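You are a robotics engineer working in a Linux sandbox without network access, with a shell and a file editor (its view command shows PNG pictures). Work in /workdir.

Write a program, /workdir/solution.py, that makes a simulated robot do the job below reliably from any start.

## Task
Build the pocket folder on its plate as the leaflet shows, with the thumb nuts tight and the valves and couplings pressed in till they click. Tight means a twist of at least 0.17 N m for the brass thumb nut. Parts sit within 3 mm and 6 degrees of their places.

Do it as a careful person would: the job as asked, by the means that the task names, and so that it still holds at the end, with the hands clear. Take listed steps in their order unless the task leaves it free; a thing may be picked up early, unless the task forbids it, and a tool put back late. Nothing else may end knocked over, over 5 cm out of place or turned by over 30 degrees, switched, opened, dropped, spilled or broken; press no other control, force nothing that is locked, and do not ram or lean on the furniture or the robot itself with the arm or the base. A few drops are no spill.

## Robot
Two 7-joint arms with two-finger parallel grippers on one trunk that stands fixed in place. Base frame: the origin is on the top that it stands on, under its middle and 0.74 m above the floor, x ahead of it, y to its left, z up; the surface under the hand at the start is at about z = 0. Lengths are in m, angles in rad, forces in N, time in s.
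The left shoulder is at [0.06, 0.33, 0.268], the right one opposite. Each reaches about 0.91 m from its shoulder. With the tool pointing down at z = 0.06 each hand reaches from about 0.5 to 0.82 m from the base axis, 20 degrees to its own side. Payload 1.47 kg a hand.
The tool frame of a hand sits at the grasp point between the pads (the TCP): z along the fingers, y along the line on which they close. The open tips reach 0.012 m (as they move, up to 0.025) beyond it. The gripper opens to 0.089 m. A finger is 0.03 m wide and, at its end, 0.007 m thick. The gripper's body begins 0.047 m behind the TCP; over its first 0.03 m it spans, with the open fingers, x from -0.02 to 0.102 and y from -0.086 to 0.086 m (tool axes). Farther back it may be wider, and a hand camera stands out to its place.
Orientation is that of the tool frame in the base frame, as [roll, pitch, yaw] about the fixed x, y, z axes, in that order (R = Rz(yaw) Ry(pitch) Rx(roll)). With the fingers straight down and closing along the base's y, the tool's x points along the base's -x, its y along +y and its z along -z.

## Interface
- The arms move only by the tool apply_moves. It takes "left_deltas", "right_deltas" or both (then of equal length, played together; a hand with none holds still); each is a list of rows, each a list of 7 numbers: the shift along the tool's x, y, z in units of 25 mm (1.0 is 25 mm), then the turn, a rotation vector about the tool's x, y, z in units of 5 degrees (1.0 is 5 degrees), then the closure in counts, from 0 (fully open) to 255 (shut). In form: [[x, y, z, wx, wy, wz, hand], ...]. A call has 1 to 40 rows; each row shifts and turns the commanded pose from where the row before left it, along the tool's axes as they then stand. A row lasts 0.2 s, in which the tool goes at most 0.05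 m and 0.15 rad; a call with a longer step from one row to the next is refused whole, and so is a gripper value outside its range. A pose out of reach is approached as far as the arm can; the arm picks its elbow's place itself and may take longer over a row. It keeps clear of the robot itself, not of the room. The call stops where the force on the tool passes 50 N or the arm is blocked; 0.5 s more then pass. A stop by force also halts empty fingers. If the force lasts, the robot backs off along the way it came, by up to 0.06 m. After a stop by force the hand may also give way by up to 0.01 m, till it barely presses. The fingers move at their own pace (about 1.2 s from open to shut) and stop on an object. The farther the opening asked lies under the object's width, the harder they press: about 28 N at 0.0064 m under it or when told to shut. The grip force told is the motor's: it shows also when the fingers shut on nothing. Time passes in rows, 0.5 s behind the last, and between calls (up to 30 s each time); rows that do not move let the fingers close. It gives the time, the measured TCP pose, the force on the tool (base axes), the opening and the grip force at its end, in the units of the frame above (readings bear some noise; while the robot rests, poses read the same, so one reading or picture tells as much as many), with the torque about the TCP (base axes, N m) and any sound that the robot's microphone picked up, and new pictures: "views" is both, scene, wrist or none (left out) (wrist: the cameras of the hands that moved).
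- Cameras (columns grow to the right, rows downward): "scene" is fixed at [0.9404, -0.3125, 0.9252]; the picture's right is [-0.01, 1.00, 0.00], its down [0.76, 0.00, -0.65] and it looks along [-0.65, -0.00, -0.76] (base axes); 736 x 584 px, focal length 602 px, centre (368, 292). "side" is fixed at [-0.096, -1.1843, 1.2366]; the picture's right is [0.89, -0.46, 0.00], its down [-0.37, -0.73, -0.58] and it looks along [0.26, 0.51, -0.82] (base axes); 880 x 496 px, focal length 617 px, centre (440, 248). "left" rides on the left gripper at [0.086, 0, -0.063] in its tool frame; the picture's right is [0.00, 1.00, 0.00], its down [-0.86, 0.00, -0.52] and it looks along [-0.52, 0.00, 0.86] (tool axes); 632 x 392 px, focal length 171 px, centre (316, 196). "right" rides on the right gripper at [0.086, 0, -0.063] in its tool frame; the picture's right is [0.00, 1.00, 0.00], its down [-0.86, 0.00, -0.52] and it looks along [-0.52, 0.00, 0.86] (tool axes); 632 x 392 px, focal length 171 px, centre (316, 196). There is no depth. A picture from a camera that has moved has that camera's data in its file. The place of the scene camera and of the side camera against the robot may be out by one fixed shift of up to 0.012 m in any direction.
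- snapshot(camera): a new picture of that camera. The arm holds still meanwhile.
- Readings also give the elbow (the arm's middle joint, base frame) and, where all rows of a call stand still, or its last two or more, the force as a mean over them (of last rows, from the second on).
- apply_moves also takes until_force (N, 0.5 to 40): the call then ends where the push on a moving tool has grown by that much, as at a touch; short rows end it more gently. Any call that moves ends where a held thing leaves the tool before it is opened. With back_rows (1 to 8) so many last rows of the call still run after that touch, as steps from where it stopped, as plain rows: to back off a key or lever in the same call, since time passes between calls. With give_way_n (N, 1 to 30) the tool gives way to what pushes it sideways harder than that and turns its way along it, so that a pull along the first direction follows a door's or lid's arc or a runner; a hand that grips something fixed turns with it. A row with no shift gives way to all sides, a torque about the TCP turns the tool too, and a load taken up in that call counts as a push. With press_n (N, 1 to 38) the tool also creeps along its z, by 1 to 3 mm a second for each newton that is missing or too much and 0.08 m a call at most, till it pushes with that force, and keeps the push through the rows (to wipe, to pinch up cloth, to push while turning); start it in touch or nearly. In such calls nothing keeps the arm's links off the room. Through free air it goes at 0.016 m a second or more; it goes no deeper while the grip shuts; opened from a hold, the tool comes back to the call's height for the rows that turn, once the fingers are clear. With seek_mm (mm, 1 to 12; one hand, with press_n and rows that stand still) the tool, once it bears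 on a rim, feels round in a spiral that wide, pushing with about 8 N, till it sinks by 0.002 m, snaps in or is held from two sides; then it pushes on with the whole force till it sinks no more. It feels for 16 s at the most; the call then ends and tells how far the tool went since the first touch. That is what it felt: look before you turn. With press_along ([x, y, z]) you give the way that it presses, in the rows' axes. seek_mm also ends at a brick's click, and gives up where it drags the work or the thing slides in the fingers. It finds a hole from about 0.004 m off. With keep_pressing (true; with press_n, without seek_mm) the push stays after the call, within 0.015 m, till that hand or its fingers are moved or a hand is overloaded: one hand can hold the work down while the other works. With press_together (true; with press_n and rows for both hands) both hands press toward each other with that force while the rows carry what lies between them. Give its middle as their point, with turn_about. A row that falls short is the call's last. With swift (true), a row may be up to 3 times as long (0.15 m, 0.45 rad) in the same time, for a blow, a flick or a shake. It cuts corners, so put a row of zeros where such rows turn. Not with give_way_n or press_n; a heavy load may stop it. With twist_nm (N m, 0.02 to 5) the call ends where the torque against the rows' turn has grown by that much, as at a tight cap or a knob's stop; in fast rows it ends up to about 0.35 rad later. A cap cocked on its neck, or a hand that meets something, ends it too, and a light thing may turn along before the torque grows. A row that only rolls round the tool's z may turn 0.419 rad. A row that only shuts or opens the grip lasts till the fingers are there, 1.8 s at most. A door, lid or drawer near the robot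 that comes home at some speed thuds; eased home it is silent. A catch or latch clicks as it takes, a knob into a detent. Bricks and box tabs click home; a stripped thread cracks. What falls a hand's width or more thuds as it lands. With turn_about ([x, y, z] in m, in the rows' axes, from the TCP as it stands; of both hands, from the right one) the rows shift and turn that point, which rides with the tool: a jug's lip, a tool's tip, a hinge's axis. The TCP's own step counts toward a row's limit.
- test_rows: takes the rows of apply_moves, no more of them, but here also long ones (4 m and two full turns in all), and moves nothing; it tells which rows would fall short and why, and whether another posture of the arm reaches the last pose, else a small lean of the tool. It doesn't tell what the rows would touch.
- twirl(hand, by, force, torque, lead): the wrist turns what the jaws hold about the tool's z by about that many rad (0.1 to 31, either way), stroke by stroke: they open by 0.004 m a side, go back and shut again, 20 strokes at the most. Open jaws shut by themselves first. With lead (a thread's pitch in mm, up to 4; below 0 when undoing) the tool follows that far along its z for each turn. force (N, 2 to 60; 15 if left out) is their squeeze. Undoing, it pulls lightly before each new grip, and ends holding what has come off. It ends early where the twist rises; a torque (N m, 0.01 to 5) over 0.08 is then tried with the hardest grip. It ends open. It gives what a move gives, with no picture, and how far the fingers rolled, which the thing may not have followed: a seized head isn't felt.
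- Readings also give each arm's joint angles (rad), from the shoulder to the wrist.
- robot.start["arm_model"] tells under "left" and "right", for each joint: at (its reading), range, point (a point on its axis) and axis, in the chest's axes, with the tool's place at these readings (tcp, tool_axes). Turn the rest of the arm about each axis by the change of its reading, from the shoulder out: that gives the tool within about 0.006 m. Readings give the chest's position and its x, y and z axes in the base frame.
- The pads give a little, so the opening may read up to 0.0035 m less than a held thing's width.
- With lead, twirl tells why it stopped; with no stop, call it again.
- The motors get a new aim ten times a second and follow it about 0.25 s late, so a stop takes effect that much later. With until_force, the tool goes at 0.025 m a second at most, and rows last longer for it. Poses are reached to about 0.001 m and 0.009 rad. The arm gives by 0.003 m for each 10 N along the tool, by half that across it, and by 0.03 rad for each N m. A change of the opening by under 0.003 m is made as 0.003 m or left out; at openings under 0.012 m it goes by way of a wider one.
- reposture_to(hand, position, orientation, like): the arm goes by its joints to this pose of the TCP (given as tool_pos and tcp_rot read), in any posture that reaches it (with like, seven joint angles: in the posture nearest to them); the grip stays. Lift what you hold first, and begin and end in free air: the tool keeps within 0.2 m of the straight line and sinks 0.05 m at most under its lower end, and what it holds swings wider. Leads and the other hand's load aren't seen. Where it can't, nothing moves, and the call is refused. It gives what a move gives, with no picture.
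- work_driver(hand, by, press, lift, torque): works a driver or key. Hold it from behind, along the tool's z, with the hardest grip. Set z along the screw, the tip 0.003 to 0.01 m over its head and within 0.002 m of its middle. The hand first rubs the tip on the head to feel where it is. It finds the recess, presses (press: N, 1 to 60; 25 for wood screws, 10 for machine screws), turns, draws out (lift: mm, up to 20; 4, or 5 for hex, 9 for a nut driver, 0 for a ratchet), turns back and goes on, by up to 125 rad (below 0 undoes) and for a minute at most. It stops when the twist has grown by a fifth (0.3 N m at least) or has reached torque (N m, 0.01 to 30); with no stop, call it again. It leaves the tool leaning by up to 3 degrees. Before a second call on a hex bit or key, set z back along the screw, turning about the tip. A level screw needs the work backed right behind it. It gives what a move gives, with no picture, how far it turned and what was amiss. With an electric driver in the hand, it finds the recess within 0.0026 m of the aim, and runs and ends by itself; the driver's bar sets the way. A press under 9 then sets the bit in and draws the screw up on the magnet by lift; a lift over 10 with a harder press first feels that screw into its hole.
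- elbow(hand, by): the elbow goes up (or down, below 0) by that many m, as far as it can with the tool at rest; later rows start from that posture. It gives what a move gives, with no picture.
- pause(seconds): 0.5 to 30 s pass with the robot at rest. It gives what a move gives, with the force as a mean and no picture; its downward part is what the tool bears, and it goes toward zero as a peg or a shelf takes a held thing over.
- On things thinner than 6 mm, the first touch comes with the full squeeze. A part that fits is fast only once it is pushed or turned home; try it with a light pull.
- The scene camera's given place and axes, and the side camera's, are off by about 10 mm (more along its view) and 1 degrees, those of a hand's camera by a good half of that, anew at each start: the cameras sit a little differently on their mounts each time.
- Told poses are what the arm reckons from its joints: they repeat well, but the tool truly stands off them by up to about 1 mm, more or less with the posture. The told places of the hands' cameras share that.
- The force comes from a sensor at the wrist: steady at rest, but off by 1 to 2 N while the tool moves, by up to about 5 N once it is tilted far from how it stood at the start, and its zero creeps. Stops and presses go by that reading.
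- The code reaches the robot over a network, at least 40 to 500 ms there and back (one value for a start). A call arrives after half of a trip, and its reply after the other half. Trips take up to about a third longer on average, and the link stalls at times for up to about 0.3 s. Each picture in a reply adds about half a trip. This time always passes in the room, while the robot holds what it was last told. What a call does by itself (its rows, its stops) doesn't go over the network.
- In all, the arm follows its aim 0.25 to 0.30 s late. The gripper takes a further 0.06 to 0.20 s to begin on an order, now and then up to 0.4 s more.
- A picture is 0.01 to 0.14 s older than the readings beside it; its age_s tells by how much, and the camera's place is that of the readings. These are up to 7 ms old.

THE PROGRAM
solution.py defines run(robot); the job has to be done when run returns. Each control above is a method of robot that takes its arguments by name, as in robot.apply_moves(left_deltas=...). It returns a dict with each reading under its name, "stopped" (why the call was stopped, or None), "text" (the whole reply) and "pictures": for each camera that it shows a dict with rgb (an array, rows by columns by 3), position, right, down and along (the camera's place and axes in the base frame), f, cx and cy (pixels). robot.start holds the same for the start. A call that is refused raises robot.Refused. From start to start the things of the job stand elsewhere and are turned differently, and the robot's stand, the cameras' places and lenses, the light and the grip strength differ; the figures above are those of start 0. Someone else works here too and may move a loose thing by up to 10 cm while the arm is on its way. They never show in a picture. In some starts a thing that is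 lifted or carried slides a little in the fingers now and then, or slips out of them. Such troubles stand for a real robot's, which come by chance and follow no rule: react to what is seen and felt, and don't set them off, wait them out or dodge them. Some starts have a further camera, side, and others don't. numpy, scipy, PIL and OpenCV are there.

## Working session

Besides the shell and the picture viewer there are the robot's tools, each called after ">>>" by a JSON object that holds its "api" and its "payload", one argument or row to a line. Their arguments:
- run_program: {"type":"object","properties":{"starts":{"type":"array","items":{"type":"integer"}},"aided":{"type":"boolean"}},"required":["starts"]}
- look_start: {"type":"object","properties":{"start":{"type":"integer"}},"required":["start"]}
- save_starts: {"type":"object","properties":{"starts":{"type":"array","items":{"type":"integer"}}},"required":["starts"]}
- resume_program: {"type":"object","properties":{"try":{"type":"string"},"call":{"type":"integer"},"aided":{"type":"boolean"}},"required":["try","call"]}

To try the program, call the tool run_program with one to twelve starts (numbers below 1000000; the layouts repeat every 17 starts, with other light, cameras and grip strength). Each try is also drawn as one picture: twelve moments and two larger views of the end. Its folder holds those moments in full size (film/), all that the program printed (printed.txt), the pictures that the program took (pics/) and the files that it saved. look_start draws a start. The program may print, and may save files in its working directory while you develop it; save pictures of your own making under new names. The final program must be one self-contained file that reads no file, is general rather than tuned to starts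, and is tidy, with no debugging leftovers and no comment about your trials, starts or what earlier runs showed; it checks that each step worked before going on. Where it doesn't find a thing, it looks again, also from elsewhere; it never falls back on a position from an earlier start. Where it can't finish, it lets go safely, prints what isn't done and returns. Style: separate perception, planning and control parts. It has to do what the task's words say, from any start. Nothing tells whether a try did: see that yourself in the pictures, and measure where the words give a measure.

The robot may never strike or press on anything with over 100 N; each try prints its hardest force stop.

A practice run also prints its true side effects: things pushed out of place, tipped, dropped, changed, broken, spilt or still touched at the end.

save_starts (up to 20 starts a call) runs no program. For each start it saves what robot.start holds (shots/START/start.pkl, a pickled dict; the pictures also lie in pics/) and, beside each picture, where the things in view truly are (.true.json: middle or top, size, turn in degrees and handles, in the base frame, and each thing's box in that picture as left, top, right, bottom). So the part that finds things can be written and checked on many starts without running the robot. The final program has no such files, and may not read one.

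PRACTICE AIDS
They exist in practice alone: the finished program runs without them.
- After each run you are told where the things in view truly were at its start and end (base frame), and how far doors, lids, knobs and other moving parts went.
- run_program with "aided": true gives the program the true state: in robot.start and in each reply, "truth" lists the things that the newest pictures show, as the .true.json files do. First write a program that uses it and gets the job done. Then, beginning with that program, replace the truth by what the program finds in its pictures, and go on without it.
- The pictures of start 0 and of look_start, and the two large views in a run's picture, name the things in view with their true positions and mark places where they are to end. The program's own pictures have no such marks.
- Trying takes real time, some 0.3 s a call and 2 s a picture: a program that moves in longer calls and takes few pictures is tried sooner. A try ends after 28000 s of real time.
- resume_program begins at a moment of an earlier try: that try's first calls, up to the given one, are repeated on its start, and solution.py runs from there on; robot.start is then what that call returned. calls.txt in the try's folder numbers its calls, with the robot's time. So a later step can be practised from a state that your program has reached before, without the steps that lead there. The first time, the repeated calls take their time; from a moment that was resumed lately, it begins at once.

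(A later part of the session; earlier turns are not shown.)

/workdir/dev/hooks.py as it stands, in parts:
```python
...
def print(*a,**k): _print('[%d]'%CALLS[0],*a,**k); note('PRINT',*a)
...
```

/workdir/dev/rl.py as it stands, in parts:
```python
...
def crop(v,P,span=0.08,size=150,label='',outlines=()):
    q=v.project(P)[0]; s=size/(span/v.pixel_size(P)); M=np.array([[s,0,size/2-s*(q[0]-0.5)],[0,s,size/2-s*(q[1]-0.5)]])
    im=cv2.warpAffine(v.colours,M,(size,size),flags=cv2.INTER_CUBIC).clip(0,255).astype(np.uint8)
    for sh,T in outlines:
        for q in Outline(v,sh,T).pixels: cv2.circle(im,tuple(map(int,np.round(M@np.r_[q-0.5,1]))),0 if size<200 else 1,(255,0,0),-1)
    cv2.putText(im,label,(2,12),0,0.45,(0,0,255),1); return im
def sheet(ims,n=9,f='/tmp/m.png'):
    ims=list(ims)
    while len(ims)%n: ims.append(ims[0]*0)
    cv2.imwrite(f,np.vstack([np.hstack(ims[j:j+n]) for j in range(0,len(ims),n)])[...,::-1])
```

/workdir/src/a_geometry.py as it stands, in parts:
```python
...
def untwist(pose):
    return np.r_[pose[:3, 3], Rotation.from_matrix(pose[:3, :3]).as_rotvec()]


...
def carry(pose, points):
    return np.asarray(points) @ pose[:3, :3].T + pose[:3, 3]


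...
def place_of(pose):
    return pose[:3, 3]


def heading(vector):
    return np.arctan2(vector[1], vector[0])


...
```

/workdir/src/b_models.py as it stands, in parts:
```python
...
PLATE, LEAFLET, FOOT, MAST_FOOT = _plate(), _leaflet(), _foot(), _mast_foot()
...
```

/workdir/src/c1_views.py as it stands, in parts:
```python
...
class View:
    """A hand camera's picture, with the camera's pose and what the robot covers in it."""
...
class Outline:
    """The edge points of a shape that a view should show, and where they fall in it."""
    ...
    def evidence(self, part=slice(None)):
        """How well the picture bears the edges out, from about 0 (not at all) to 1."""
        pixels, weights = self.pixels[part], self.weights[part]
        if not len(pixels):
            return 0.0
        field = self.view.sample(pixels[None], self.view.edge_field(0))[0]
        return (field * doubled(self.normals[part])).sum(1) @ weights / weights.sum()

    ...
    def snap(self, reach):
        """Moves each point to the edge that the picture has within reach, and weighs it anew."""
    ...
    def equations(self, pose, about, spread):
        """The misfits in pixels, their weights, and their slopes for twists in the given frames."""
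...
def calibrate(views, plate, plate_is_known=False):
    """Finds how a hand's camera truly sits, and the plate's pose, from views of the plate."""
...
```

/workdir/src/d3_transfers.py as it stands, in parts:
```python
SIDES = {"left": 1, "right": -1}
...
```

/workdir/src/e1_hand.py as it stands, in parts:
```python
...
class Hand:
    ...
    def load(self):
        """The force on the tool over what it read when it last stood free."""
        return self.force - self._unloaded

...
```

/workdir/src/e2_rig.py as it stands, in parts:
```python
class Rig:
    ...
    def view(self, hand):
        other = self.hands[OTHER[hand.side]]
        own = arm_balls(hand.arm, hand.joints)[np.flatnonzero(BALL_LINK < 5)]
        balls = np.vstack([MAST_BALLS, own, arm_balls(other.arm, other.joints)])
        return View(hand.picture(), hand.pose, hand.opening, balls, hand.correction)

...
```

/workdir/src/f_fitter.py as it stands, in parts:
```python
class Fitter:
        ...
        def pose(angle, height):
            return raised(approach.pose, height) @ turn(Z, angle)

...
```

```bash
cd /workdir; cat src/f_fitter.py
```

```text
class Fitter:
    """Takes parts up and brings them home; checks each step, and starts over where it fails."""

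    TRIES = 14
    SEATED = 2.2 * MM
    THREAD, PITCH = 6 * MM, 1 * MM
    TIGHT, FULL_TWIST = 0.19, 0.25
    MOUTH, DETENT = 3.5 * MM, 4.7 * MM
    NUDGE, HELD_PUSH, FULL_PUSH = 9, 24, 41

    def __init__(self, rig):
        self.rig, self.scene, self.planner = rig, rig.scene, rig.planner
        self.doubts = []

    def fit(self, kind, base, offset):
        """Brings a part of a kind to its seat on a base, and gives it as it sits there."""
        self.planner.dead_ends.clear()
        for _ in range(self.TRIES):
            goals = spins(kind, base.pose @ offset)
            move = self._plan(kind, goals)
            known = [thing for thing in self.scene.certain() if thing is not move.thing]
            try:
                if isinstance(move, Shove):
                    self._shove(move)
                    self.rig.retrieve(kind, known)
                elif move.goals is goals:
                    return self._install(self._take(move), base, goals)
                else:
                    self._lay_down(self._take(move), move.goals)
            except Setback as setback:
                print(f"{kind.name}: {setback}")
                lost = self.clear_hands() or setback
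                if isinstance(lost, Lost):
                    self.rig.retrieve(kind, known, lost.guess)
                elif move.thing in self.scene.loose and not move.thing.lies_as_usual:
                    self.rig.retrieve(kind, known, move.thing)
                else:
                    self.rig.look_round()
        raise Hopeless(f"a {kind.name} could not be fitted")

    def _plan(self, kind, goals):
        """The next move; where there is none, it looks for more parts, each time more closely."""
        rig, scene = self.rig, self.scene
        rig.search([kind], rig.last_spot, enough=len(scene.at_hand(kind)))
        for height in (0.24, 0.19, None, None):
            move = self.planner.next_move(scene.sure(kind), goals, rig.postures)
            if move:
                return move
            self.planner.failures.clear()
            scene.forget_seen()
            if len(scene.sure(kind)) == scene.wanted(kind):
                for thing in scene.sure(kind):
                    rig.retrieve(kind, [other for other in scene.certain() if other is not thing], thing)
            elif height:
                rig.search([kind], rig.last_spot, height=height, enough=len(scene.sure(kind)) + 1)
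            else:
                rig.retrieve(kind, scene.certain(), radius=0.4)
        raise Hopeless(f"no {kind.name} was found that can be taken")

    def _go_to(self, thing, station):
        """Brings a hand to the hover over a loose thing, and takes a last look at that."""
        hand = self.rig.use(station.side)
        hand.set_opening(station.approach.opening)
        self.rig.last_spot = thing.middle
        self.rig.arrive(hand, [station])
        if not self.scene.confirm(self.rig.view(hand), thing):
            raise (Setback if thing.lies_as_usual else Lost)("it doesn't lie where it was seen")
        return hand

    def _shove(self, shove):
        """Pushes a thing gently along with the shut fingertips."""
        thing, seen, station = shove.thing, shove.thing.middle, shove.station
        hand = self._go_to(thing, station)
        if length(thing.middle - seen) > 3 * MM:
            raise Setback("it lies otherwise than it seemed")
        self.planner.note_failure(hand.side, station.low)
        hand.reach(station.approach.pose, until_force=hand.TOUCH)
        self.scene.forget(thing)
        hand.touch(shift(shove.way) @ station.approach.pose)
        hand.move(shift(HOVER * Z - 0.1 * shove.way) @ hand.aim)
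        self.rig.lift(hand)
        self.rig.last_spot = seen + shove.way

    def _take(self, transfer):
        """Picks a thing up, and gives the hand that holds it."""
        thing, grip, station = transfer.thing, transfer.grip, transfer.station
        hand = self._go_to(thing, station)
        approach = approach_to_take(thing, grip, self.scene.obstacles(but=thing))
        pose = thing.pose @ grip.tool
        if distance_between(pose, station.approach.pose) > (15 if approach else 2.5) * MM:
            if not approach:
                self.planner.note_failure(hand.side, station.low)
            raise Setback("it lies otherwise than it seemed")
        approach = approach or station.approach._replace(pose=pose)
        hover = shift(approach.back) @ approach.pose
        hand.set_opening(approach.opening)
        try:
            hand.reach(hover)
            hand.reach(approach.pose, until_force=hand.TOUCH + 2)
            hand.grasp(thing.kind, grip, approach.pose)
        except Setback as setback:
            self.planner.note_failure(hand.side, station.low, for_good=isinstance(setback, Barred))
            hand.set_opening(approach.opening)
            hand.move(hover)
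            raise
        self.scene.loose.remove(thing)
        hand.reach(hover)
        self.rig.lift(hand)
        return hand

    def _bring(self, hand, goals, leeways=(0,)):
        """Carries the held thing to a hover over one of the goals, and gives that goal."""
        for leeway in leeways:
            stations = self.planner.placings(hand.side, hand.held, hand.held_width,
                                             [raised(goal, leeway) for goal in goals], hand.joints)
            if stations:
                return raised(self.rig.arrive(hand, stations).approach.pose @ hand.held.pose, -leeway)
        raise Setback("it can't be brought to its place as it is held")

    def _line_up(self, hand, goal, base=None):
        """Measures the held thing and its base anew, and holds it just over its goal."""
        view, held = self.rig.view(hand), hand.held
        evidence, pose = measure_in_hand(view, held)
        if evidence > 0.7 * held.kind.chance:
            held.pose, swung = pose, angle_between(pose[:3, 2], held.pose[:3, 2])
            if swung > 45 * DEG:
                raise Setback("it is held the wrong way round")
        if base in self.scene.fitted:
            others = self.scene.bodies(but=base) + [Body(held.shape, hand.load_pose)]
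            pose = measure_seated(view, base, others)
            goal, base.pose = pose @ inverse(base.pose) @ goal, pose
        grip = Grip(0, inverse(held.pose), hand.held_width)
        started = raised(goal, self.DETENT if held.kind in PLUGS else 0)
        if base and not approaches_to_leave(held.kind, grip, [started], self.scene.obstacles(), -MM):
            raise Setback("it has slid too far in the fingers")
        hand.reach(hand.pose_for(raised(goal, held.kind.entry + 5 * MM if base else 0.015)))
        return goal

    @staticmethod
    def _lower(hand, goal):
        """Lowers the held thing till it touches, and tells how high over its goal it stands."""
        hand.touch(raised(hand.aim, goal[2, 3] - (hand.aim @ hand.held.pose)[2, 3] - 2.5 * MM))
        return hand.load_pose[2, 3] - goal[2, 3]

    def _leave(self, hand):
        hand.let_go(hand.held_width + RELEASE)
        hand.move(raised(hand.aim, HOVER))

    def _lay_down(self, hand, goals):
        kind = hand.held.kind
        goal = self._line_up(hand, self._bring(hand, goals, (0, DROP, 2 * DROP, 3 * DROP)))
        self._lower(hand, goal)
        left = Thing(kind, unspun(kind, goal))
        thing = Thing(kind, settled(left, self.scene.floors))
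        self.scene.adopt(thing)
        self._leave(hand)
        shows = left.lies_as_usual and self.scene.confirm(self.rig.view(hand), thing)
        self.rig.lift(hand, max(TRAVEL_HEIGHT, thing.top + 0.02))
        if not shows:
            raise Lost("it has been laid down and must be looked at anew", thing)

    def _install(self, hand, base, goals):
        kind = hand.held.kind
        goal = self._bring(hand, goals)
        for attempt in range(2 if kind in PLUGS else 3):
            goal = self._line_up(hand, goal, base)
            if self._find_hole(hand, goal) if kind in PLUGS else self._find_pins(hand, goal, attempt):
                break
            hand.move(hand.pose_for(raised(goal, hand.load_pose[2, 3] - goal[2, 3] + 3 * MM)))
            hand.reach(hand.pose_for(raised(goal, kind.entry + 0.02)))
        else:
            raise Setback("it doesn't go into its place")
        thing = Thing(kind, goal)
        if kind in PLUGS:
            self._plug_in(hand, thing)
        else:
            self._leave(hand)
            self._verify(hand, Thing(kind, raised(goal, self.THREAD)) if kind is NUT else thing)
            self.scene.fitted.append(thing)
        return thing

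    def _find_pins(self, hand, goal, attempt):
        """Brings the held thing down onto its pins; tells whether it went there."""
        kind = hand.held.kind
        home = self.SEATED + (self.THREAD if kind is NUT else 0)
        height = self._lower(hand, goal)
        for _ in range(2):
            if home < height < kind.entry + 3 * MM:
                hand.feel_round((3 + attempt) * MM)
                height = self._lower(hand, goal)
        return height < home

    def _find_hole(self, hand, goal):
        """Tries the held plug at its hole and close round it; tells whether its stem went in."""
        entry = hand.held.kind.entry
        ring = circle(1.6 * MM, corners=6)[[3, 0, 2, 4, 1, 5]]
        for x, y in np.vstack([(0, 0), ring, 2 * ring[:2]]):
            hand.reach(hand.pose_for(shift((x, y, entry + 4 * MM)) @ goal))
            if self._lower(hand, goal) > entry + 3 * MM:
                return False
            if hand.load_pose[2, 3] - goal[2, 3] > entry - self.MOUTH:
                hand.push(self.NUDGE, hand.pose_for(raised(goal, self.DETENT))[2, 3])
            if hand.load_pose[2, 3] - goal[2, 3] < entry - self.MOUTH:
                return True
        return False

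    def _plug_in(self, hand, plug):
        """Pushes a plug home as it is held, or where the grip is too weak for that, from above."""
        start = hand.pose
        try:
            clicked = hand.push(self.HELD_PUSH, hand.pose_for(raised(plug.pose, -MM))[2, 3])
        except Lost:
            clicked = False
        if hand.held and not clicked and length(place_of(hand.pose - start)[:2]) > 2.2 * MM:
            raise Setback("it gives way sideways instead of going in")
        self.scene.fitted.append(plug)
        self._leave(hand)
        self.rig.lift(hand)
        used = []
        for _ in range(0 if clicked else 5):
            try:
                if self._press_home(plug, used):
                    return
            except Lost:
                self.scene.fitted.remove(plug)
                raise
            except Setback as setback:
                print(f"{plug.kind.name}: {setback}")
        if not clicked:
            raise Hopeless(f"a {plug.kind.name} stands in its hole but doesn't click")

    def _press_home(self, plug, used):
        """Takes a plug that stands in its hole by the neck and pushes; tells whether it is home.

        The fingers set it straight as they shut, so they come from another side each time.
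        """
        kind, opening = plug.kind, 32 * MM
        height = kind.shoulder + tip_reach(kind.neck) - tip_reach(opening)
        self.rig.lift(self.rig.hands[self.rig.active])
        stations = self.planner.overheads(plug, height, opening, self.rig.postures)
        if not stations:
            raise Hopeless(f"no hand can press the {kind.name} in")
        stations.sort(key=lambda station: station.cost + 3 * sum(
            (station.approach.pose[:3, 1] @ axis) ** 2 for axis in used[-1:]))
        hand = self.rig.use(stations[0].side)
        hand.set_opening(opening)
        home = self.rig.arrive(hand, [each for each in stations if each.side == hand.side]).approach.pose
        used.append(home[:3, 1])
        try:
            for height in (self.DETENT + 2 * MM, kind.entry):
                hand.set_opening(opening)
                hand.reach(raised(home, height), until_force=hand.TOUCH)
                if hand.shut_on(kind.neck) < kind.neck + 2 * MM:
                    break
            if hand.opening < kind.neck - 4 * MM:
                raise Lost("it doesn't stand in its hole")
            if hand.opening < kind.neck - 0.9 * MM and kind in COUPLINGS:
                hand.hold(kind, inverse(home) @ end_over_end(kind, plug.pose))
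                raise Lost("it stands upside down")
            clicked = hand.push(self.FULL_PUSH, home[2, 3] - 1.5 * MM)
            is_down = -MM < hand.pose[2, 3] - home[2, 3] < 2.2 * MM
            if is_down and not clicked:
                self.doubts.append(f"a {kind.name} is fully in, but no click was heard")
            return clicked or is_down
        finally:
            if not hand.held:
                hand.set_opening(opening)
            hand.move(raised(home, HOVER))

    def _verify(self, hand, thing):
        """Makes sure with a picture, or with a second one from above, that a thing sits in place."""
        rivals = [raised(thing.pose, height) for height in (5 * MM, thing.kind.entry)]
        rivals.append(thing.pose @ turn(Z, np.pi))
        view = self.rig.view(hand)
        self.rig.lift(hand)
        if not stands_at(view, thing, self.scene.bodies(), rivals):
            view = self.rig.look_at(thing.middle, 0.16)
            if view and not stands_at(view, thing, self.scene.bodies(), rivals):
                raise Lost("it doesn't show in its place", thing)

    def tighten(self, nut):
        """Screws down a nut that sits on its stud."""
        top = self.THREAD
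        for _ in range(4):
            try:
                options = self.planner.turnings(nut, self.rig.postures)
                if not options:
                    raise Hopeless("no hand can turn the nut")
                station, roll = options[0]
                hand = self.rig.use(station.side)
                hand.set_opening(station.approach.opening)
                self.rig.arrive(hand, [station])
                top = self._turn_till_tight(hand, station.approach, roll, top)
                hand.move(raised(hand.aim, HOVER))
                return self._verify(hand, nut)
            except Setback as setback:
                print(f"thumb nut: {setback}")
                self.planner.note_failure(station.side, station.low, for_good=True)
                self.clear_hands()
        raise Hopeless("a thumb nut could not be tightened")

    def _turn_till_tight(self, hand, approach, roll, top):
        """Turns stroke by stroke, following the thread down, till the twist has risen twice.

        A weak grip slips round the tight nut before the full twist ends the stroke.
        """
        def pose(angle, height):
            return raised(approach.pose, height) @ turn(Z, angle)

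        hand.reach(pose(0, top), until_force=hand.TOUCH + 2)
        stops, fall = 0, self.PITCH * roll / np.pi
        for _ in range(int(2 * self.THREAD / fall)):
            hand.roll(pose(-roll, top))
            if distance_between(hand.pose, pose(-roll, top)) > 1.5 * MM:
                hand.reach(pose(-roll, top))
            idle = hand.torque[2]
            hand.squeeze(NUT_WIDTH)
            top = max(top - fall, 0)
            ran_on = hand.roll(pose(roll, top), twist_nm=self.FULL_TWIST)
            stops = 0 if ran_on and hand.torque[2] - idle < self.TIGHT else stops + 1
            hand.set_opening(approach.opening)
            if stops == 2:
                return top
        raise Setback("it doesn't come up tight")

    def clear_hands(self):
        """Lays down what is held and lifts the hands clear; gives the loss if that goes wrong."""
        self.rig.last_spot = place_of(self.rig.hands[self.rig.active].pose)
        for hand in self.rig.hands.values():
            try:
                self.rig.lift(hand)
                if hand.held:
                    self._put_away(hand)
            except Lost as lost:
                print(lost)
                self.rig.last_spot = place_of(hand.pose)
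                self.clear_hands()
                return lost
        return None

    def _put_away(self, hand):
        """Lays the held thing in the open, as usual if it can; else it is set down where it is."""
        kind = hand.held.kind
        for down in [kind.down] + kind.ends + kind.likely_faces + leanings(Thing(kind, hand.load_pose)):
            for places in self.planner.resting_places(kind, down):
                try:
                    return self._lay_down(hand, [place @ rest for place in places for rest in kind.rests(down)])
                except Lost:
                    raise
                except Setback:
                    self.rig.lift(hand)
        hand.touch(raised(hand.aim, -Body(kind.shape, hand.load_pose).floor))
        guess = Thing(kind, hand.load_pose)
        self._leave(hand)
        raise Lost(f"the {kind.name} had to be set down where it was", guess)
```

```bash
cd /workdir; cat src/e1_hand.py; cat dev/rl.py dev/hooks.py
```

```text
# =============================================================================
# Control
# =============================================================================

class Setback(Exception):
    """A step didn't work; the message tells how."""


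class Barred(Setback):
    """The arm can't get to a pose."""


class Lost(Setback):
    """A part is not where it should be and may lie anyhow; the guess tells where it was left."""

    def __init__(self, message, guess=None):
        super().__init__(message)
        self.guess = guess


class Hopeless(Exception):
    """A step can't be done."""


class Hand:
    """One arm with its gripper and camera.  Both hands share the newest readings."""

    ROW_SHIFT, ROW_TURN = 0.025, 5 * DEG
    GIVE = 0.3 * MM
    SQUEEZE = 7 * MM
    TOUCH = 5

    def __init__(self, robot, side, readings):
        self.robot, self.side, self.readings = robot, side, readings
        self.arm = Linkage(side, robot.start)
        self.mount = inverse(self.pose) @ camera_pose(robot.start["pictures"][side])
        self.correction = np.eye(4)
        self.aim, self.asked = self.pose, self.opening
        self.held, self.held_width = None, 0.0
        self.trail, self._unloaded = [], np.zeros(3)

    def _read(self, name):
        return np.array(self.readings[f"{self.side}_{name}"])

    @property
    def pose(self):
        return frame(Rotation.from_euler("xyz", self._read("tcp_rot")).as_matrix(),
                     self._read("tool_pos"))

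    @property
    def joints(self):
        return self._read("joint angles") * self.arm.signs

    @property
    def opening(self):
        return float(self._read("grip_width"))

    @property
    def force(self):
        return self._read("contact_force")

    @property
    def torque(self):
        return self._read("torque")

    @property
    def load(self):
        """The force on the tool over what it read when it last stood free."""
        return self.force - self._unloaded

    @property
    def load_pose(self):
        return self.pose @ self.held.pose

    def pose_for(self, load_pose):
        return load_pose @ inverse(self.held.pose)

    def _note(self, reply, goal=None, slack=1.5 * MM):
        """Keeps the readings, and the commanded pose as far as it is known."""
        self.readings.update(reply)
        off = np.full(6, np.inf) if goal is None else untwist(inverse(goal) @ self.pose)
        slack += 1.5 * self.GIVE * max(length(self.force) - 2, 0)
        reached = length(off[:3]) < slack and length(off[3:]) < 10 * slack
        self.aim = goal if reached and not reply["stopped"] else self.pose
        self.held_width = min(self.held_width, self.opening + MM)
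        if self.held and (self.opening < max(self.asked, 0) + 2 * MM
                          or "left the tool" in (reply["stopped"] or "")):
            name, self.held = self.held.kind.name, None
            raise Lost(f"the {name} slipped out of the fingers")
        return reply

    def _rows(self, goal, step, roll=0.1):
        away = place_of(goal) - place_of(self.aim)
        turning = untwist(inverse(self.aim) @ goal)[3:]
        count = int(np.clip(np.ceil(max(length(away) / step, length(turning) / roll)), 1, 37))
        rows, pose = [], self.aim
        for _ in range(count):
            six = np.r_[away @ pose[:3, :3], turning] / count
            rows.append(np.r_[six[:3] / self.ROW_SHIFT, six[3:] / self.ROW_TURN])
            pose = pose @ twist(six)
        return rows

    def _play(self, rows, goal, **options):
        closure = np.clip(255 * (1 - self.asked / FULL_OPENING), 0, 255)
        rows = [np.r_[row, closure].tolist() for row in rows]
        try:
            return self._note(self.robot.apply_moves(**{f"{self.side}_deltas": rows}, **options), goal)
        except self.robot.Refused as refusal:
            raise Setback(f"a move was refused: {refusal}") from refusal

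    def move(self, goal, step=0.025, **options):
        """Goes straight to a pose and comes to rest there."""
        return self._play(self._rows(goal, step) + [np.zeros(6)] * 2, goal, **options)

    def reach(self, goal, step=0.025, **options):
        """Like move, through free air: not to get there is a setback."""
        for _ in range(3):
            if self.move(goal, step, **options)["stopped"]:
                raise Setback(f"the {self.side} hand met something on its way")
            if self.aim is goal:
                self._unloaded = self.force
                return
        raise Barred(f"the {self.side} hand fell short of its goal")

    def touch(self, goal):
        """Goes slowly toward a pose till something is met; tells whether something was."""
        start, way = self.aim, unit(place_of(goal) - place_of(self.aim))
        stopped = self.move(goal, 2.5 * MM, until_force=self.TOUCH)["stopped"] or ""
        if "row's line" in stopped:
            self.aim = shift(way * (way @ (place_of(self.pose) - place_of(start)))) @ start
        return bool(stopped)

    def set_opening(self, opening):
        if abs(opening - self.asked) > MM:
            self.asked = opening
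            self._play([np.zeros(6)], self.aim)

    def shut_on(self, width):
        """Shuts the fingers as on a thing of that width, and tells where they have stopped."""
        self.set_opening(width - self.SQUEEZE)
        if self.opening > width + 2 * MM:
            self._play([np.zeros(6)] * 4, self.aim)
        return self.opening

    def squeeze(self, width):
        if not -4 * MM < self.shut_on(width) - width < 2 * MM:
            raise Setback(f"the fingers shut to {self.opening / MM:.1f} mm, not {width / MM:.1f} mm")

    def grasp(self, kind, grip, planned):
        """Takes hold of a thing with a grip that was planned for the given pose of the tool."""
        self.squeeze(grip.width)
        along_pads = untwist(inverse(self.pose) @ planned) * (1, 0, 1, 0, 1, 0)
        self.hold(kind, twist(along_pads) @ inverse(grip.tool))

    def hold(self, kind, pose):
        """Notes what is between the shut fingers, and its pose in the tool's frame."""
        self.held, self.held_width = Thing(kind, pose), self.opening

    def let_go(self, opening):
        self.held = None
        self.set_opening(opening)

    def go_by_joints(self, joints):
        goal = self.arm.tool(joints)[0]
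        reply = self.robot.reposture_to(hand=self.side, position=place_of(goal).tolist(),
                                        orientation=Rotation.from_matrix(goal[:3, :3]).as_euler("xyz").tolist(),
                                        like=(joints * self.arm.signs).tolist())
        self.trail[:0] = [joints, self.joints]
        return self._note(reply, goal, slack=8 * MM)

    def feel_round(self, radius):
        """Feels for a pin under the held thing with a light pressure, then takes that off again."""
        self._play([np.zeros(6)] * 5, None, press_n=9, press_along=(-self.pose[2, :3]).tolist(),
                   seek_mm=radius / MM)
        self.aim = raised(self.pose, -self.GIVE * max(self.load[2], 0))
        self.move(self.pose)

    def push(self, force, lowest):
        """Pushes straight down, up to a force and not below a height; tells whether it clicked.

        The arm gives way sideways under the load, so each step also steers it back.
        """
        line, aim, clicked = self.pose, self.aim, False
        while not clicked and self.load[2] < force and self.pose[2, 3] > lowest:
            line = shift(self.GIVE / 3 * self.load * (1, 1, 0)) @ line
            back = (place_of(line) - place_of(self.pose)) * (1, 1, 0)
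            upright = line[:3, :3] @ self.pose[:3, :3].T
            self.aim, aim = aim, frame(upright @ aim[:3, :3], place_of(aim) + back - 1.5 * MM * Z)
            reply = self.move(aim)
            clicked = "heard: snap" in reply["text"] or "heard: click" in reply["text"]
            if reply["stopped"]:
                return clicked
        self.aim = aim
        self.move(self.pose)
        return clicked

    def roll(self, goal, **options):
        """Turns about the fingers' direction to a pose; tells whether the call ran to its end."""
        rise = self._rows(raised(self.aim, goal[2, 3] - self.aim[2, 3]), 0.025)
        angle = untwist(inverse(self.aim) @ goal)[5]
        count = int(np.ceil(abs(angle) / 0.3 + 1e-6))
        rows = [np.r_[0, 0, 0, 0, 0, angle / count / self.ROW_TURN]] * count
        return not self._play(rise + rows + [np.zeros(6)], goal, **options)["stopped"]

    def picture(self):
        reply = self.robot.snapshot(camera=self.side)
        return reply["pictures"][self.side]
# loads run logs
exec(open('/workdir/dev/data.py').read())
KN={k.name:k for k in KINDS}
def rundir(n,s=None): return sorted(glob.glob('/workdir/runs/%03d_start%s'%(n,'*' if s is None else s)))[0]
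def runlog(d):
    L=pickle.load(open(d+'/log.pkl','rb')); V=[]
    for r in L['views']:
        if r['picture']['rgb'].ndim<3: r['picture']['rgb']=cv2.imdecode(r['picture']['rgb'],1)
        v=View(r['picture'],r['tool'],r['opening'],r['balls'],L['end']['corr'][r['side']]); v.__dict__.update(side=r['side'],tag=r['tag'],call=r['call'],held=r['held'],state=r['state'],truth=r.get('truth'),joints=r.get('joints')); V.append(v)
    return L,V
def scene_of(L,st):
    arms={s:Linkage(s,L['start']) for s in SIDES}; sc=Scene([a.shoulder for a in arms.values()])
    sc.plate=Body(PLATE,st['plate']); sc.leaflet=Body(LEAFLET,st['leaflet'])
    sc.loose=[Thing(KN[n],*r) for n,*r in st['loose']]; sc.fitted=[Thing(KN[n],T) for n,T in st['fitted']]; sc.ground=list(st['ground'])
    for t in sc.loose: t.inspected=True
    return sc,arms
import json
def picview(d,n,opening=0.042):
    f=glob.glob('%s/pics/%03d_*.png'%(d,n))[0]; p=json.load(open(f[:-3]+'json')); p['rgb']=cv2.imread(f)[...,::-1].copy()
    mount=frame(np.column_stack([[0,1,0],[-0.857,0,-0.515],[-0.515,0,0.857]]),[0.086,0,-0.063])
    tool=camera_pose(p)@inverse(mount)
    return View(p,tool,opening,MAST_BALLS,np.eye(4))
def rawlog(n,s): return pickle.load(open(rundir(n,s)+'/log.pkl','rb'))
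def view_of(L,r):
    p=dict(r['picture']); p['rgb']=cv2.imdecode(p['rgb'],1)
    v=View(p,r['tool'],r['opening'],r['balls'],L['end']['corr'][r['side']]); v.call=r['call']; return v
def crop(v,P,span=0.08,size=150,label='',outlines=()):
    q=v.project(P)[0]; s=size/(span/v.pixel_size(P)); M=np.array([[s,0,size/2-s*(q[0]-0.5)],[0,s,size/2-s*(q[1]-0.5)]])
    im=cv2.warpAffine(v.colours,M,(size,size),flags=cv2.INTER_CUBIC).clip(0,255).astype(np.uint8)
    for sh,T in outlines:
        for q in Outline(v,sh,T).pixels: cv2.circle(im,tuple(map(int,np.round(M@np.r_[q-0.5,1]))),0 if size<200 else 1,(255,0,0),-1)
    cv2.putText(im,label,(2,12),0,0.45,(0,0,255),1); return im
def sheet(ims,n=9,f='/tmp/m.png'):
    ims=list(ims)
    while len(ims)%n: ims.append(ims[0]*0)
    cv2.imwrite(f,np.vstack([np.hstack(ims[j:j+n]) for j in range(0,len(ims),n)])[...,::-1])
# development only: logs calls and views
exec(open('/workdir/dev/lib.py').read())
import traceback,inspect,shutil
LOG=dict(views=[],marks=[]); CALLS=[int(os.environ.get('CALL0',0))]; T0=time.time(); OUT=open('log.txt','w',buffering=1)
shutil.copytree('/workdir/src','src_used',dirs_exist_ok=True)
_print=print
def note(*a): _print(*a,file=OUT)
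def print(*a,**k): _print('[%d]'%CALLS[0],*a,**k); note('PRINT',*a)
def who():
    f=sys._getframe(2); names=[]
    while f and len(names)<3:
        n=f.f_code.co_name
        if f.f_code.co_filename.startswith('/workdir/src') and not n.startswith(('_play','_note','<','move','_follow','go_by','picture','view','action')): names.append(n)
        f=f.f_back
    return '<'.join(names)
class Proxy:
    def __init__(s,r): s._r=r; s.start=r.start; s.Refused=r.Refused
    def __getattr__(s,n):
        f=getattr(s._r,n)
        def g(**k):
            CALLS[0]+=1
            try: o=f(**k)
            except s.Refused as e: CALLS[0]-=1; note(CALLS[0],'REFUSED',n,who(),str(e)[:30],np.round(k.get('position',0),3),np.round(k.get('like',0),2)); LOG.setdefault('refused',[]).append((k,RIGS[-1].postures,RIGS[-1].hands[k.get('hand','left')].opening)); raise
            side=k.get('hand') or k.get('camera') or ('left' if 'left_deltas' in k else 'right')
            if 'truth' in o and o['truth']: LOG['truth']=o['truth']
            if n=='test_rows': return o
            if n=='snapshot': note(CALLS[0],'snap',side,who(),'view',len(LOG['views'])); return o
            extra=[l for l in o['text'].split('\n') if not l.startswith(('left_','right_','chest','clock','stops so far','hardest press')) and 'joints allow' not in l]
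            note('%d %.0fs %s %s %s'%(CALLS[0],o['clock'],side[0],n[:5],who()),np.round(np.array(o[side+'_tool_pos'])*1000,1),'F',o[side+'_contact_force'],'T',o[side+'_torque'],'w',o[side+'_grip_width'],*[e[:200] for e in extra],*(['q',o[side+'_joint angles']] if n[:5]=='repos' or 'roll' in who() else []))
            LOG['clock']=o['clock']
            return o
        return g
_view=Rig.view; _init=View.__init__
def init(s,picture,tool,opening,balls,correction):
    _init(s,picture,tool,opening,balls,correction); p=dict(picture); p['rgb']=cv2.imencode('.png',picture['rgb'])[1]; s.raw=dict(call=CALLS[0],picture=p,tool=tool,opening=opening,balls=balls)
View.__init__=init
def view(s,hand):
    v=_view(s,hand); v.raw.update(side=hand.side,tag=who(),held=hand.held and (hand.held.kind.name,hand.held.pose.copy()),state=state(s),truth=LOG.get('truth'),joints=s.postures); LOG['views'].append(v.raw); return v
Rig.view=view
def state(rig):
    sc=rig.scene; return dict(plate=sc.plate and sc.plate.pose,leaflet=sc.leaflet and sc.leaflet.pose,loose=[(t.kind.name,t.pose,t.evidence,t.pixel,t.support) for t in sc.loose],fitted=[(t.kind.name,t.pose) for t in sc.fitted],corr={k:h.correction for k,h in rig.hands.items()},ground=np.array(sc.ground))
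RIGS=[]; _rinit=Rig.__init__
def rinit(s,robot): _rinit(s,robot); RIGS.append(s)
Rig.__init__=rinit
def spy(owner,name,show):
    f=owner[name] if isinstance(owner,dict) else inspect.getattr_static(owner,name); static=isinstance(f,staticmethod); f=f.__func__ if static else f
    def g(*a,**k):
        t=time.process_time(); r=f(*a,**k)
        try: note('   #',name,show(r,*a),*(['cpu %.1f'%(time.process_time()-t)] if time.process_time()-t>1 else []))
        except Exception as e: note('   # spy',name,repr(e))
        return r
    if isinstance(owner,dict): owner[name]=g
    else: setattr(owner,name,staticmethod(g) if static else g)
def six(a,b): return np.round(untwist(inverse(a)@b)/[MM,MM,MM,DEG,DEG,DEG],1)
def tdesc(p): return 'None' if not p else '%s %s c%.1f tilt%.0f op%.0f at %s'%(p.thing.kind.name,p.station.side,p.cost,np.degrees(np.arcsin(p.station.approach.pose[2,0])),(p.station.approach.opening-(p.grip.width if hasattr(p,'grip') else 0))/MM,np.round(p.thing.middle,3))
exec(open('/workdir/dev/spies.py').read())
def dump(robot):
    sys.stdout.flush()
    LOG['start']={k:v for k,v in robot.start.items() if k!='pictures'}; LOG['end']=state(RIGS[-1]); LOG['mount']={k:h.mount for k,h in RIGS[-1].hands.items()}
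    pickle.dump(LOG,open('log.pkl','wb')); print('fitted %d, clock %.0f cpu %.0f real %.0f views %d'%(len(LOG['end']['fitted']),LOG.get('clock',0),time.process_time(),time.time()-T0,len(LOG['views'])))
def logged(job):
    def run(robot):
        try: job(Proxy(robot))
        except Exception: print(traceback.format_exc()[-400:])
        finally: dump(robot)
    return run
def devjob(order):
    def job(robot):
        rig=Rig(robot); f=Fitter(rig); rig.find_fixtures(); rig.search(KINDS,rig.scene.plate.middle); done={}
        for name,kind,base,seat in order:
            try:
                if base is None or base in done:
                    done[name]=f.fit(kind,done[base] if base else rig.scene.plate,seat)
                    if kind is NUT: f.tighten(done[name])
            except (Setback,Hopeless) as e:
                print('STOP',name,e); f.clear_hands()
        for h in rig.hands.values(): rig.park(h)
    return logged(job)
ORDER=[('t',TEMPLATE,None,TEMPLATE_SEAT)]+[('b%d'%i,k,None,BAR_SEATS[i]) for k,i in ((LONG_BAR,0),(LONG_BAR,3),(SHORT_BAR,1),(SHORT_BAR,2))]+[('c%d'%i,CYLINDER,None,s) for i,s in enumerate(CYLINDER_SEATS)]+[('n%d'%i,NUT,None,s@NUT_SEAT) for i,s in enumerate(CYLINDER_SEATS)]+[('v%d'%i,VALVE,'c%d'%i,VALVE_SEAT) for i in range(4)]+[('m',MANIFOLD,None,MANIFOLD_SEAT),('r',RED_COUPLING,'m',RED_SEAT),('g',GREEN_COUPLING,'m',GREEN_SEAT)]
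def only(*names): return devjob([o for o in ORDER if o[0] in names])
KN={k.name:k for k in KINDS}
def resumed(folder,call,body):
    """Rebuilds the rig as it was at a call of an earlier try, then runs body(rig,fitter)."""
    CALLS[0]=call
    def job(robot):
        L=pickle.load(open('/workdir/runs/%s/log.pkl'%folder,'rb')); st=[v['state'] for v in L['views'] if v['call']<=call][-1]; held=[v['held'] for v in L['views'] if v['call']<=call][-1]
        start={**L['start'],**robot.start}; start['arm_model']=L['start']['arm_model']; start['pictures']={}
        for s in SIDES:
            c=frame(Rotation.from_euler('xyz',start[s+'_tcp_rot']).as_matrix(),start[s+'_tool_pos'])@L['mount'][s]
            start['pictures'][s]=dict(right=c[:3,0],down=c[:3,1],along=c[:3,2],position=c[:3,3])
        robot.start=start; rig=Rig(robot); sc=rig.scene
        sc.plate=Body(PLATE,st['plate']); rig.planner.choose_parking(); rig.planner.floor=PARTS_HEIGHT; sc.leaflet=Body(LEAFLET,st['leaflet'])
        sc.loose=[Thing(KN[n],*r) for n,*r in st['loose']]; sc.fitted=[Thing(KN[n],T) for n,T in st['fitted']]; sc.ground=list(st['ground'])
        for s,h in rig.hands.items(): h.correction=st['corr'][s]
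        rig.active=max(SIDES,key=lambda s:np.abs(rig.postures[s]-rig.planner.parked[s]).max()); h=rig.hands[rig.active]
        if held and start[h.side+'_gripper_force']>8 and h.opening>0.005: h.held=Thing(KN[held[0]],held[1]); h.held_width=h.opening; h.asked=h.opening-h.SQUEEZE
        body(rig,Fitter(rig))
    return logged(job)
```

```bash
cd /workdir; cat > dev/t68.py <<'EOF'
exec(open('/workdir/dev/rl.py').read())
C=pickle.load(open('/workdir/data/calibs.pkl','rb'))
o=[o for o in C if o['run'].endswith('141')][0]
def mk(r,corr):
    p=dict(r['picture']); p['rgb']=cv2.imdecode(p['rgb'],1)
    v=View(p,r['tool'],r['opening'],r['balls'],corr); v.side=r['side']; return v
V=[mk(r,o['corr'][r['side']]) for r in o['views']]
print([v.side for v in V])
first=o['views'][0]['state']['plate']
print('first',place_of(first),np.degrees(heading(first[:3,0])))
print('final',place_of(o['plate']),np.degrees(heading(o['plate'][:3,0])))
for s in SIDES: print(s,np.round(untwist(o['corr'][s])/[MM,MM,MM,DEG,DEG,DEG],2))
ims=[]
for v in V:
    print(v.side,'%.2f'%Outline(v,PLATE,o['plate']).evidence(), '%.2f'%Outline(v,PLATE,o['plate']).share)
    ims.append(crop(v,carry(o['plate'],PLATE.middle),0.5,480,v.side,[(PLATE,o['plate'])]))
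sheet(ims[:3]+ims[5:8],3)
EOF
OMP_NUM_THREADS=1 python dev/t68.py; grep -n "PLATE" src/b_models.py
```

```text
['right', 'right', 'right', 'right', 'right', 'left', 'left', 'left', 'left']
first [ 0.3161 -0.2953  0.    ] -0.5010242907627256
final [ 0.325  -0.2986 -0.    ] -1.4096340455037653
left [ -4.95  -5.59 -12.43  -0.     0.14   0.53]
right [-2.51 -0.82 15.69  0.08  0.03  1.71]
right 0.83 0.95
right 0.87 0.86
right 0.85 0.91
right 0.89 0.86
right 0.88 0.91
left 0.80 0.89
left 0.84 0.93
left 0.83 0.87
left 0.82 0.94
46:PLATE_TOP = 14
56:        frames.append(planar(*(a + b) / 2 * MM, heading(a - b), PLATE_TOP * MM))
60:TEMPLATE_SEAT = planar(KNOB_X * MM, 0, 0, PLATE_TOP * MM)
64:MANIFOLD_SEAT = planar(124 * MM, 0, -90 * DEG, PLATE_TOP * MM)
74:    shape = Shape(4).prism(rectangle(-149, 149, -184, 184), 0, PLATE_TOP, rims=(0, 0))
75:    shape.mark(mirrored([(88.2, 66.25), (-20.2, 60.2), (-50.35, 0)]), PLATE_TOP, 2, painted=True)
81:        shape.prism(circle(radius, centre, 8), PLATE_TOP, PLATE_TOP + height, weight=0)
197:PLATE, LEAFLET, FOOT, MAST_FOOT = _plate(), _leaflet(), _foot(), _mast_foot()
297:TEMPLATE = Kind("template", 1, _template(), ["dark"], _ring(5, 0, 19),
317:KINDS = [RACK, TEMPLATE, LONG_BAR, SHORT_BAR, CYLINDER, NUT, MANIFOLD] + PLUGS
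```

View /tmp/m.png

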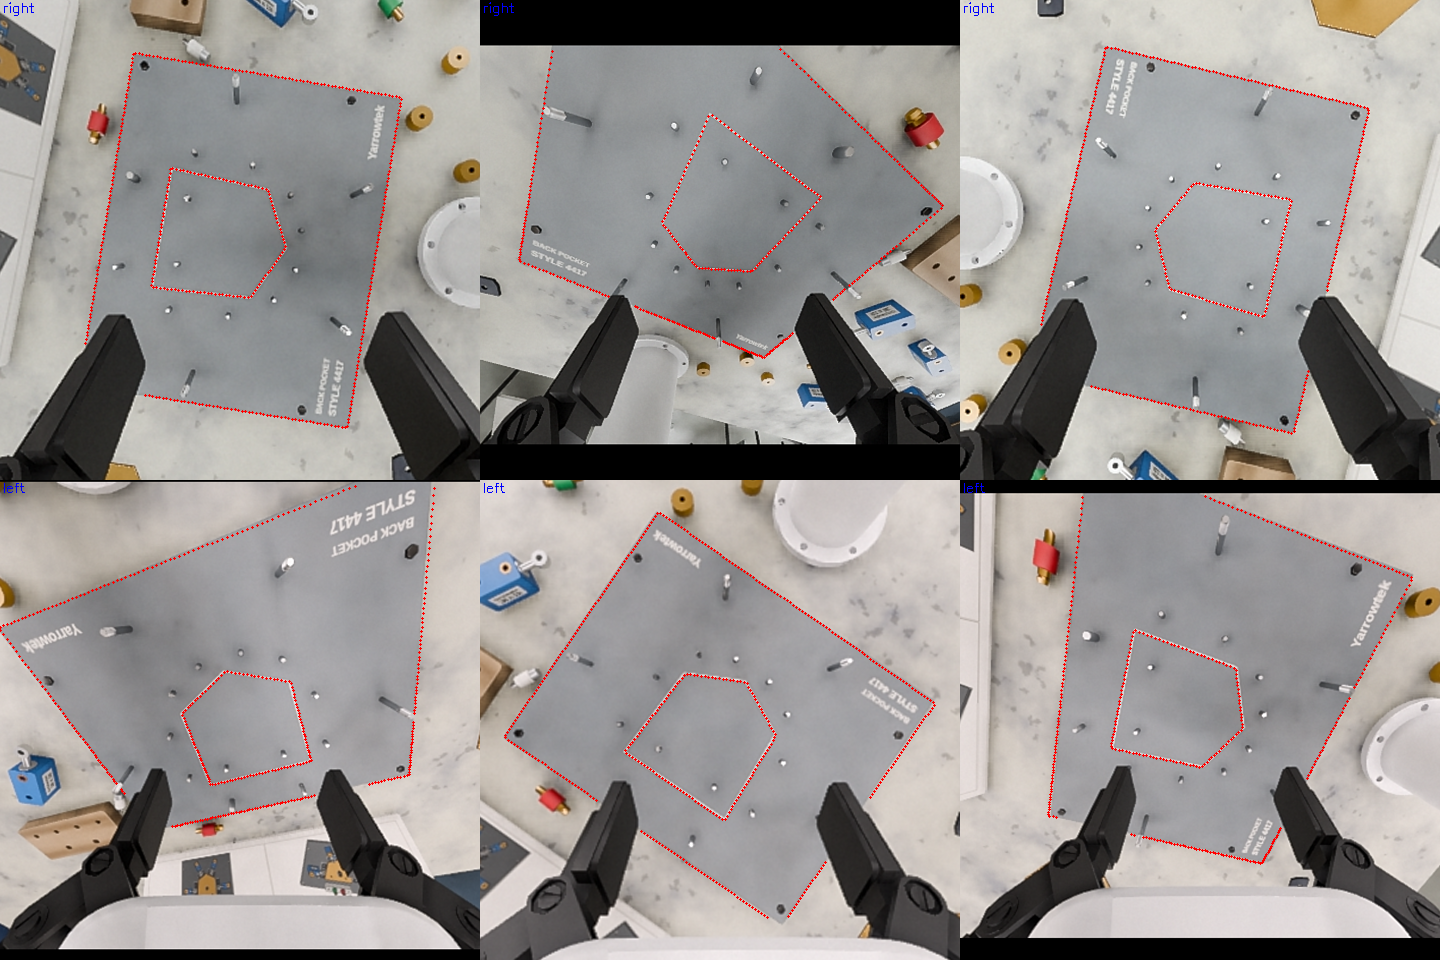

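```bash
cd /workdir; cat > dev/t69.py <<'EOF'
exec(open('/workdir/dev/rl.py').read())
C=pickle.load(open('/workdir/data/calibs.pkl','rb'))
def mk(r,corr):
    p=dict(r['picture']); p['rgb']=cv2.imdecode(p['rgb'],1)
    v=View(p,r['tool'],r['opening'],r['balls'],corr); v.side=r['side']; return v
def err(T):
    p=place_of(T)[:2]/MM; e=(p+12.5)%25-12.5
    return np.r_[e,(np.degrees(heading(T[:3,0]))+22.5)%45-22.5]
for o in C[-24:]:
    V=[mk(r,np.eye(4)) for r in o['views']]
    first=o['views'][0]['state']['plate']; row=o['run']
    for s in SIDES:
        vs=[v for v in V if v.side==s]
        c,T=calibrate(vs,o['plate'])
        outlines=[Outline(v,PLATE,T).snap(1.5) for v in vs]
        m,w,J=(np.concatenate(p) for p in zip(*(q.equations(T,[T,q.view.pose],0.45) for q in outlines)))
        fr=np.r_[.05,.05,1e-5,1e-4,1e-4,.15,[6*MM]*3,[0.6*DEG]*3]
        S=np.linalg.inv(J.T*w@J+np.diag(fr**-2.))
        row+=' | %s n%d err %s sd %.2f roll %.2f rms %.2f slants %s'%(s[0],len(vs),np.round(err(T),1),np.degrees(np.sqrt(S[5,5])),np.degrees(untwist(c)[5]),np.sqrt(w@m**2/w.sum()),[int(np.degrees(np.arccos(-v.pose[2,2]))) for v in vs])
    print(row)
EOF
OMP_NUM_THREADS=1 python dev/t69.py; grep -n "def lookouts" -A42 src/d3_transfers.py
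```

```text
042_start125 | l n5 err [-0.1 -0.8  0.4] sd 0.05 roll -0.46 rms 0.18 slants [1, 27, 1, 17, 8] | r n4 err [ 0.2 -1.1  0.3] sd 0.08 roll -0.40 rms 0.18 slants [26, 0, 16, 11]
042_start126 | l n5 err [-0.2  0.2 -0.3] sd 0.07 roll -0.01 rms 0.22 slants [0, 26, 1, 16, 8] | r n4 err [ 0.2 -0.1 -0.1] sd 0.08 roll -0.01 rms 0.20 slants [26, 0, 16, 11]
044_start127 | l n5 err [-0.7  0.1 -0.1] sd 0.05 roll 0.84 rms 0.19 slants [0, 26, 0, 16, 8] | r n5 err [-0.9  0.4  0.3] sd 0.06 roll -0.05 rms 0.19 slants [11, 26, 1, 16, 11]
044_start128 | l n5 err [ 0.4 -0.5  0.2] sd 0.05 roll 0.07 rms 0.22 slants [0, 26, 0, 16, 8] | r n5 err [-0.1  0.2  0. ] sd 0.04 roll 0.08 rms 0.19 slants [0, 26, 0, 16, 9]
044_start129 | l n5 err [-0.1  0.5  0. ] sd 0.05 roll -0.39 rms 0.21 slants [11, 25, 0, 16, 9] | r n5 err [0.4 0.5 0. ] sd 0.05 roll 0.26 rms 0.22 slants [0, 26, 0, 16, 8]
044_start130 | l n5 err [ 0.1 -0.5 -0.3] sd 0.06 roll -0.12 rms 0.19 slants [1, 26, 0, 16, 8] | r n5 err [ 0.   0.1 -0.4] sd 0.07 roll 0.59 rms 0.19 slants [11, 25, 0, 15, 11]
044_start131 | l n5 err [ 0.3  0.2 -0.1] sd 0.07 roll 0.65 rms 0.20 slants [0, 26, 0, 16, 11] | r n4 err [-1.   0.2  0.6] sd 0.07 roll -0.42 rms 0.21 slants [26, 0, 16, 11]
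044_start132 | l n5 err [ 0.   0.5 -0.4] sd 0.05 roll 0.37 rms 0.21 slants [11, 26, 0, 15, 9] | r n5 err [ 0.3  0.1 -0.4] sd 0.04 roll 0.85 rms 0.19 slants [0, 26, 0, 16, 8]
044_start133 | l n5 err [-0.5  0.7 -0.2] sd 0.06 roll 0.20 rms 0.19 slants [0, 26, 0, 16, 8] | r n5 err [ 0.   0.5 -0.9] sd 0.07 roll 0.23 rms 0.26 slants [11, 26, 0, 15, 10]
044_start134 | l n5 err [-0.3  0.2 -0.2] sd 0.05 roll 0.55 rms 0.19 slants [0, 26, 0, 16, 8] | r n5 err [-0.   0.3  0.2] sd 0.05 roll -0.27 rms 0.19 slants [0, 26, 0, 16, 8]
044_start135 | l n5 err [ 0.3  0.2 -0.2] sd 0.05 roll -0.25 rms 0.20 slants [0, 26, 0, 16, 8] | r n5 err [ 0.1  0.2 -0. ] sd 0.05 roll -0.09 rms 0.20 slants [0, 25, 0, 15, 9]
044_start136 | l n4 err [ 0.   0.2 -0.1] sd 0.07 roll 0.49 rms 0.17 slants [25, 0, 15, 10] | r n5 err [ 0.5 -0.   0. ] sd 0.05 roll 0.15 rms 0.20 slants [0, 26, 0, 15, 8]
045_start137 | l n4 err [0.2 1.  0.1] sd 0.08 roll -0.28 rms 0.18 slants [25, 0, 15, 10] | r n5 err [ 0.3 -0.1 -0.3] sd 0.05 roll 0.12 rms 0.19 slants [0, 26, 0, 16, 9]
045_start138 | l n5 err [-4.  -5.   0.2] sd 0.06 roll -0.07 rms 0.19 slants [0, 26, 0, 16, 8] | r n4 err [-3.4 -5.6 -0.3] sd 0.05 roll 0.24 rms 0.20 slants [26, 0, 15, 8]
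045_start139 | l n5 err [-0.   0.3  0.1] sd 0.05 roll 0.64 rms 0.20 slants [0, 26, 0, 16, 8] | r n5 err [-0.2  0.1  0.3] sd 0.06 roll -0.09 rms 0.18 slants [11, 26, 0, 16, 11]
045_start140 | l n5 err [-0.6 -0.1  0.2] sd 0.10 roll -0.36 rms 0.18 slants [0, 10, 0, 15, 11] | r n4 err [-1.3 -0.2  0.1] sd 0.07 roll -0.33 rms 0.19 slants [26, 1, 16, 11]
045_start141 | l n4 err [-1.1  0.1 -0.4] sd 0.08 roll -0.03 rms 0.18 slants [26, 0, 16, 11] | r n5 err [-0.   1.4 -1.4] sd 0.05 roll 1.70 rms 0.28 slants [0, 26, 0, 16, 8]
045_start142 | l n5 err [ 0.2 -0.5  0.1] sd 0.06 roll 0.17 rms 0.18 slants [10, 25, 0, 15, 9] | r n4 err [-0.1 -0.8 -0.3] sd 0.08 roll 0.31 rms 0.20 slants [26, 0, 16, 11]
045_start143 | l n5 err [-0.4 -0.3  0.3] sd 0.06 roll 0.15 rms 0.19 slants [0, 26, 0, 16, 8] | r n4 err [-0.5  0.5 -0. ] sd 0.08 roll 0.68 rms 0.20 slants [25, 0, 15, 11]
045_start144 | l n5 err [ 0.8 -0.8  0. ] sd 0.05 roll -0.35 rms 0.25 slants [0, 26, 0, 16, 8] | r n5 err [ 0.1 -0.1 -0.3] sd 0.06 roll 0.41 rms 0.19 slants [11, 26, 0, 16, 11]
045_start145 | l n5 err [ 0.6 -0.3 -0.1] sd 0.05 roll 0.82 rms 0.22 slants [0, 25, 0, 15, 9] | r n5 err [ 0.  -0.3 -0.2] sd 0.05 roll 0.25 rms 0.19 slants [0, 25, 0, 16, 8]
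045_start146 | l n5 err [-0.5 -0.4  0.5] sd 0.05 roll -0.22 rms 0.24 slants [11, 27, 1, 17, 8] | r n5 err [-0.5 -0.4 -0.5] sd 0.05 roll 0.33 rms 0.22 slants [0, 26, 0, 16, 8]
045_start147 | l n5 err [-0.  -0.1  0.1] sd 0.05 roll 0.16 rms 0.19 slants [0, 26, 0, 16, 8] | r n5 err [-0.5  0.5  0. ] sd 0.06 roll -0.01 rms 0.18 slants [11, 25, 0, 15, 11]
045_start148 | l n5 err [-0.7  0.2 -0.1] sd 0.06 roll 0.16 rms 0.20 slants [0, 26, 0, 16, 9] | r n4 err [ 0.1  0.3 -0.2] sd 0.07 roll 0.97 rms 0.21 slants [26, 0, 16, 11]
247:    def lookouts(self, side, opening, mount, spot, distance, near, yaws, tilts, overhead):
248-        """Postures in which the hand's camera faces a spot or is right over it, the best first."""
249-        space = self.space(side, opening, self.scene.obstacles())
250-        found = []
251-        for (rank, tilt), yaw in itertools.product(enumerate(tilts), yaws):
252-            camera = pointing(yaw, tilt) @ mount
253-            eye = spot + distance * (Z if overhead else -camera[:3, 2])
254-            pose = shift(eye - place_of(camera)) @ pointing(yaw, tilt)
255-            if len(found) < 12 and space.tool_room(pose)[0] > 0.02:
256-                found += [(cost + 0.6 * min(rank, 1) + self._doubt(side, joints), joints)
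257-                          for cost, joints in itertools.islice(space.postures(pose, near), 1)]
258-        return [joints for _, joints in by_cost(found)]
259-
260-    def _station(self, side, approach, load, obstacles, near):
261-        """How an arm gets down along an approach from the height at which it travels, or None."""
262-        key = side, approach.opening, (np.round([*approach.pose.flat, *approach.back], 4) + 0).tobytes()
263-        if key not in self._stations:
264-            space = self.space(side, approach.opening, obstacles, load, daring=self._daring)
265-            self._stations[key] = self._way_down(side, space, approach, near)
266-        return self._stations[key]
267-
268-    def _way_down(self, side, space, approach, near):
269-        hover = shift(approach.back) @ approach.pose
270-        top = space.load.at(approach.pose).tops().max() if space.load else 0
271-        rise = max(max(TRAVEL_HEIGHT, top) - space.tool.at(hover).floors().min(), 0) * Z
272-        ways = [[shift(share * (rise + retreat * self.away_from_other(side, hover))) @ hover
273-                 for share in (0, 0.33, 0.67, 1)] for retreat in (0, 0.03, 0.06)]
274-        ways = [way for way in ways
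275-                if space.tool.at(way).gaps(space.obstacles, space.LIMIT).min() > 2 * MM]
276-        lows = space.postures(approach.pose, near, space.SHY_AT_WORK)
277-        way_in = [shift(share * approach.back) @ approach.pose for share in (0.25, 0.5, 0.75)]
278-        found = []
279-        for cost, low in itertools.islice(lows, 4 if ways else 0):
280-            for way in ways:
281-                postures = space.arm.follow(low, way_in + way)
282-                if postures is None or space.arm_room(postures, space.SHY_AT_WORK).min() < 0:
283-                    continue
284-                room = space.arm_room(postures[-1])[0]
285-                doubt = self._doubt(side, low) + self._doubt(side, postures[-1])
286-                if room > 0 and doubt < np.inf:
287-                    total = cost + approach.cost + cramp(room) + cramp(space.tool_room(way[-1])[0])
288-                    found.append(Station(total + doubt, approach, side, postures[-1], low))
289-                    if not doubt:
```

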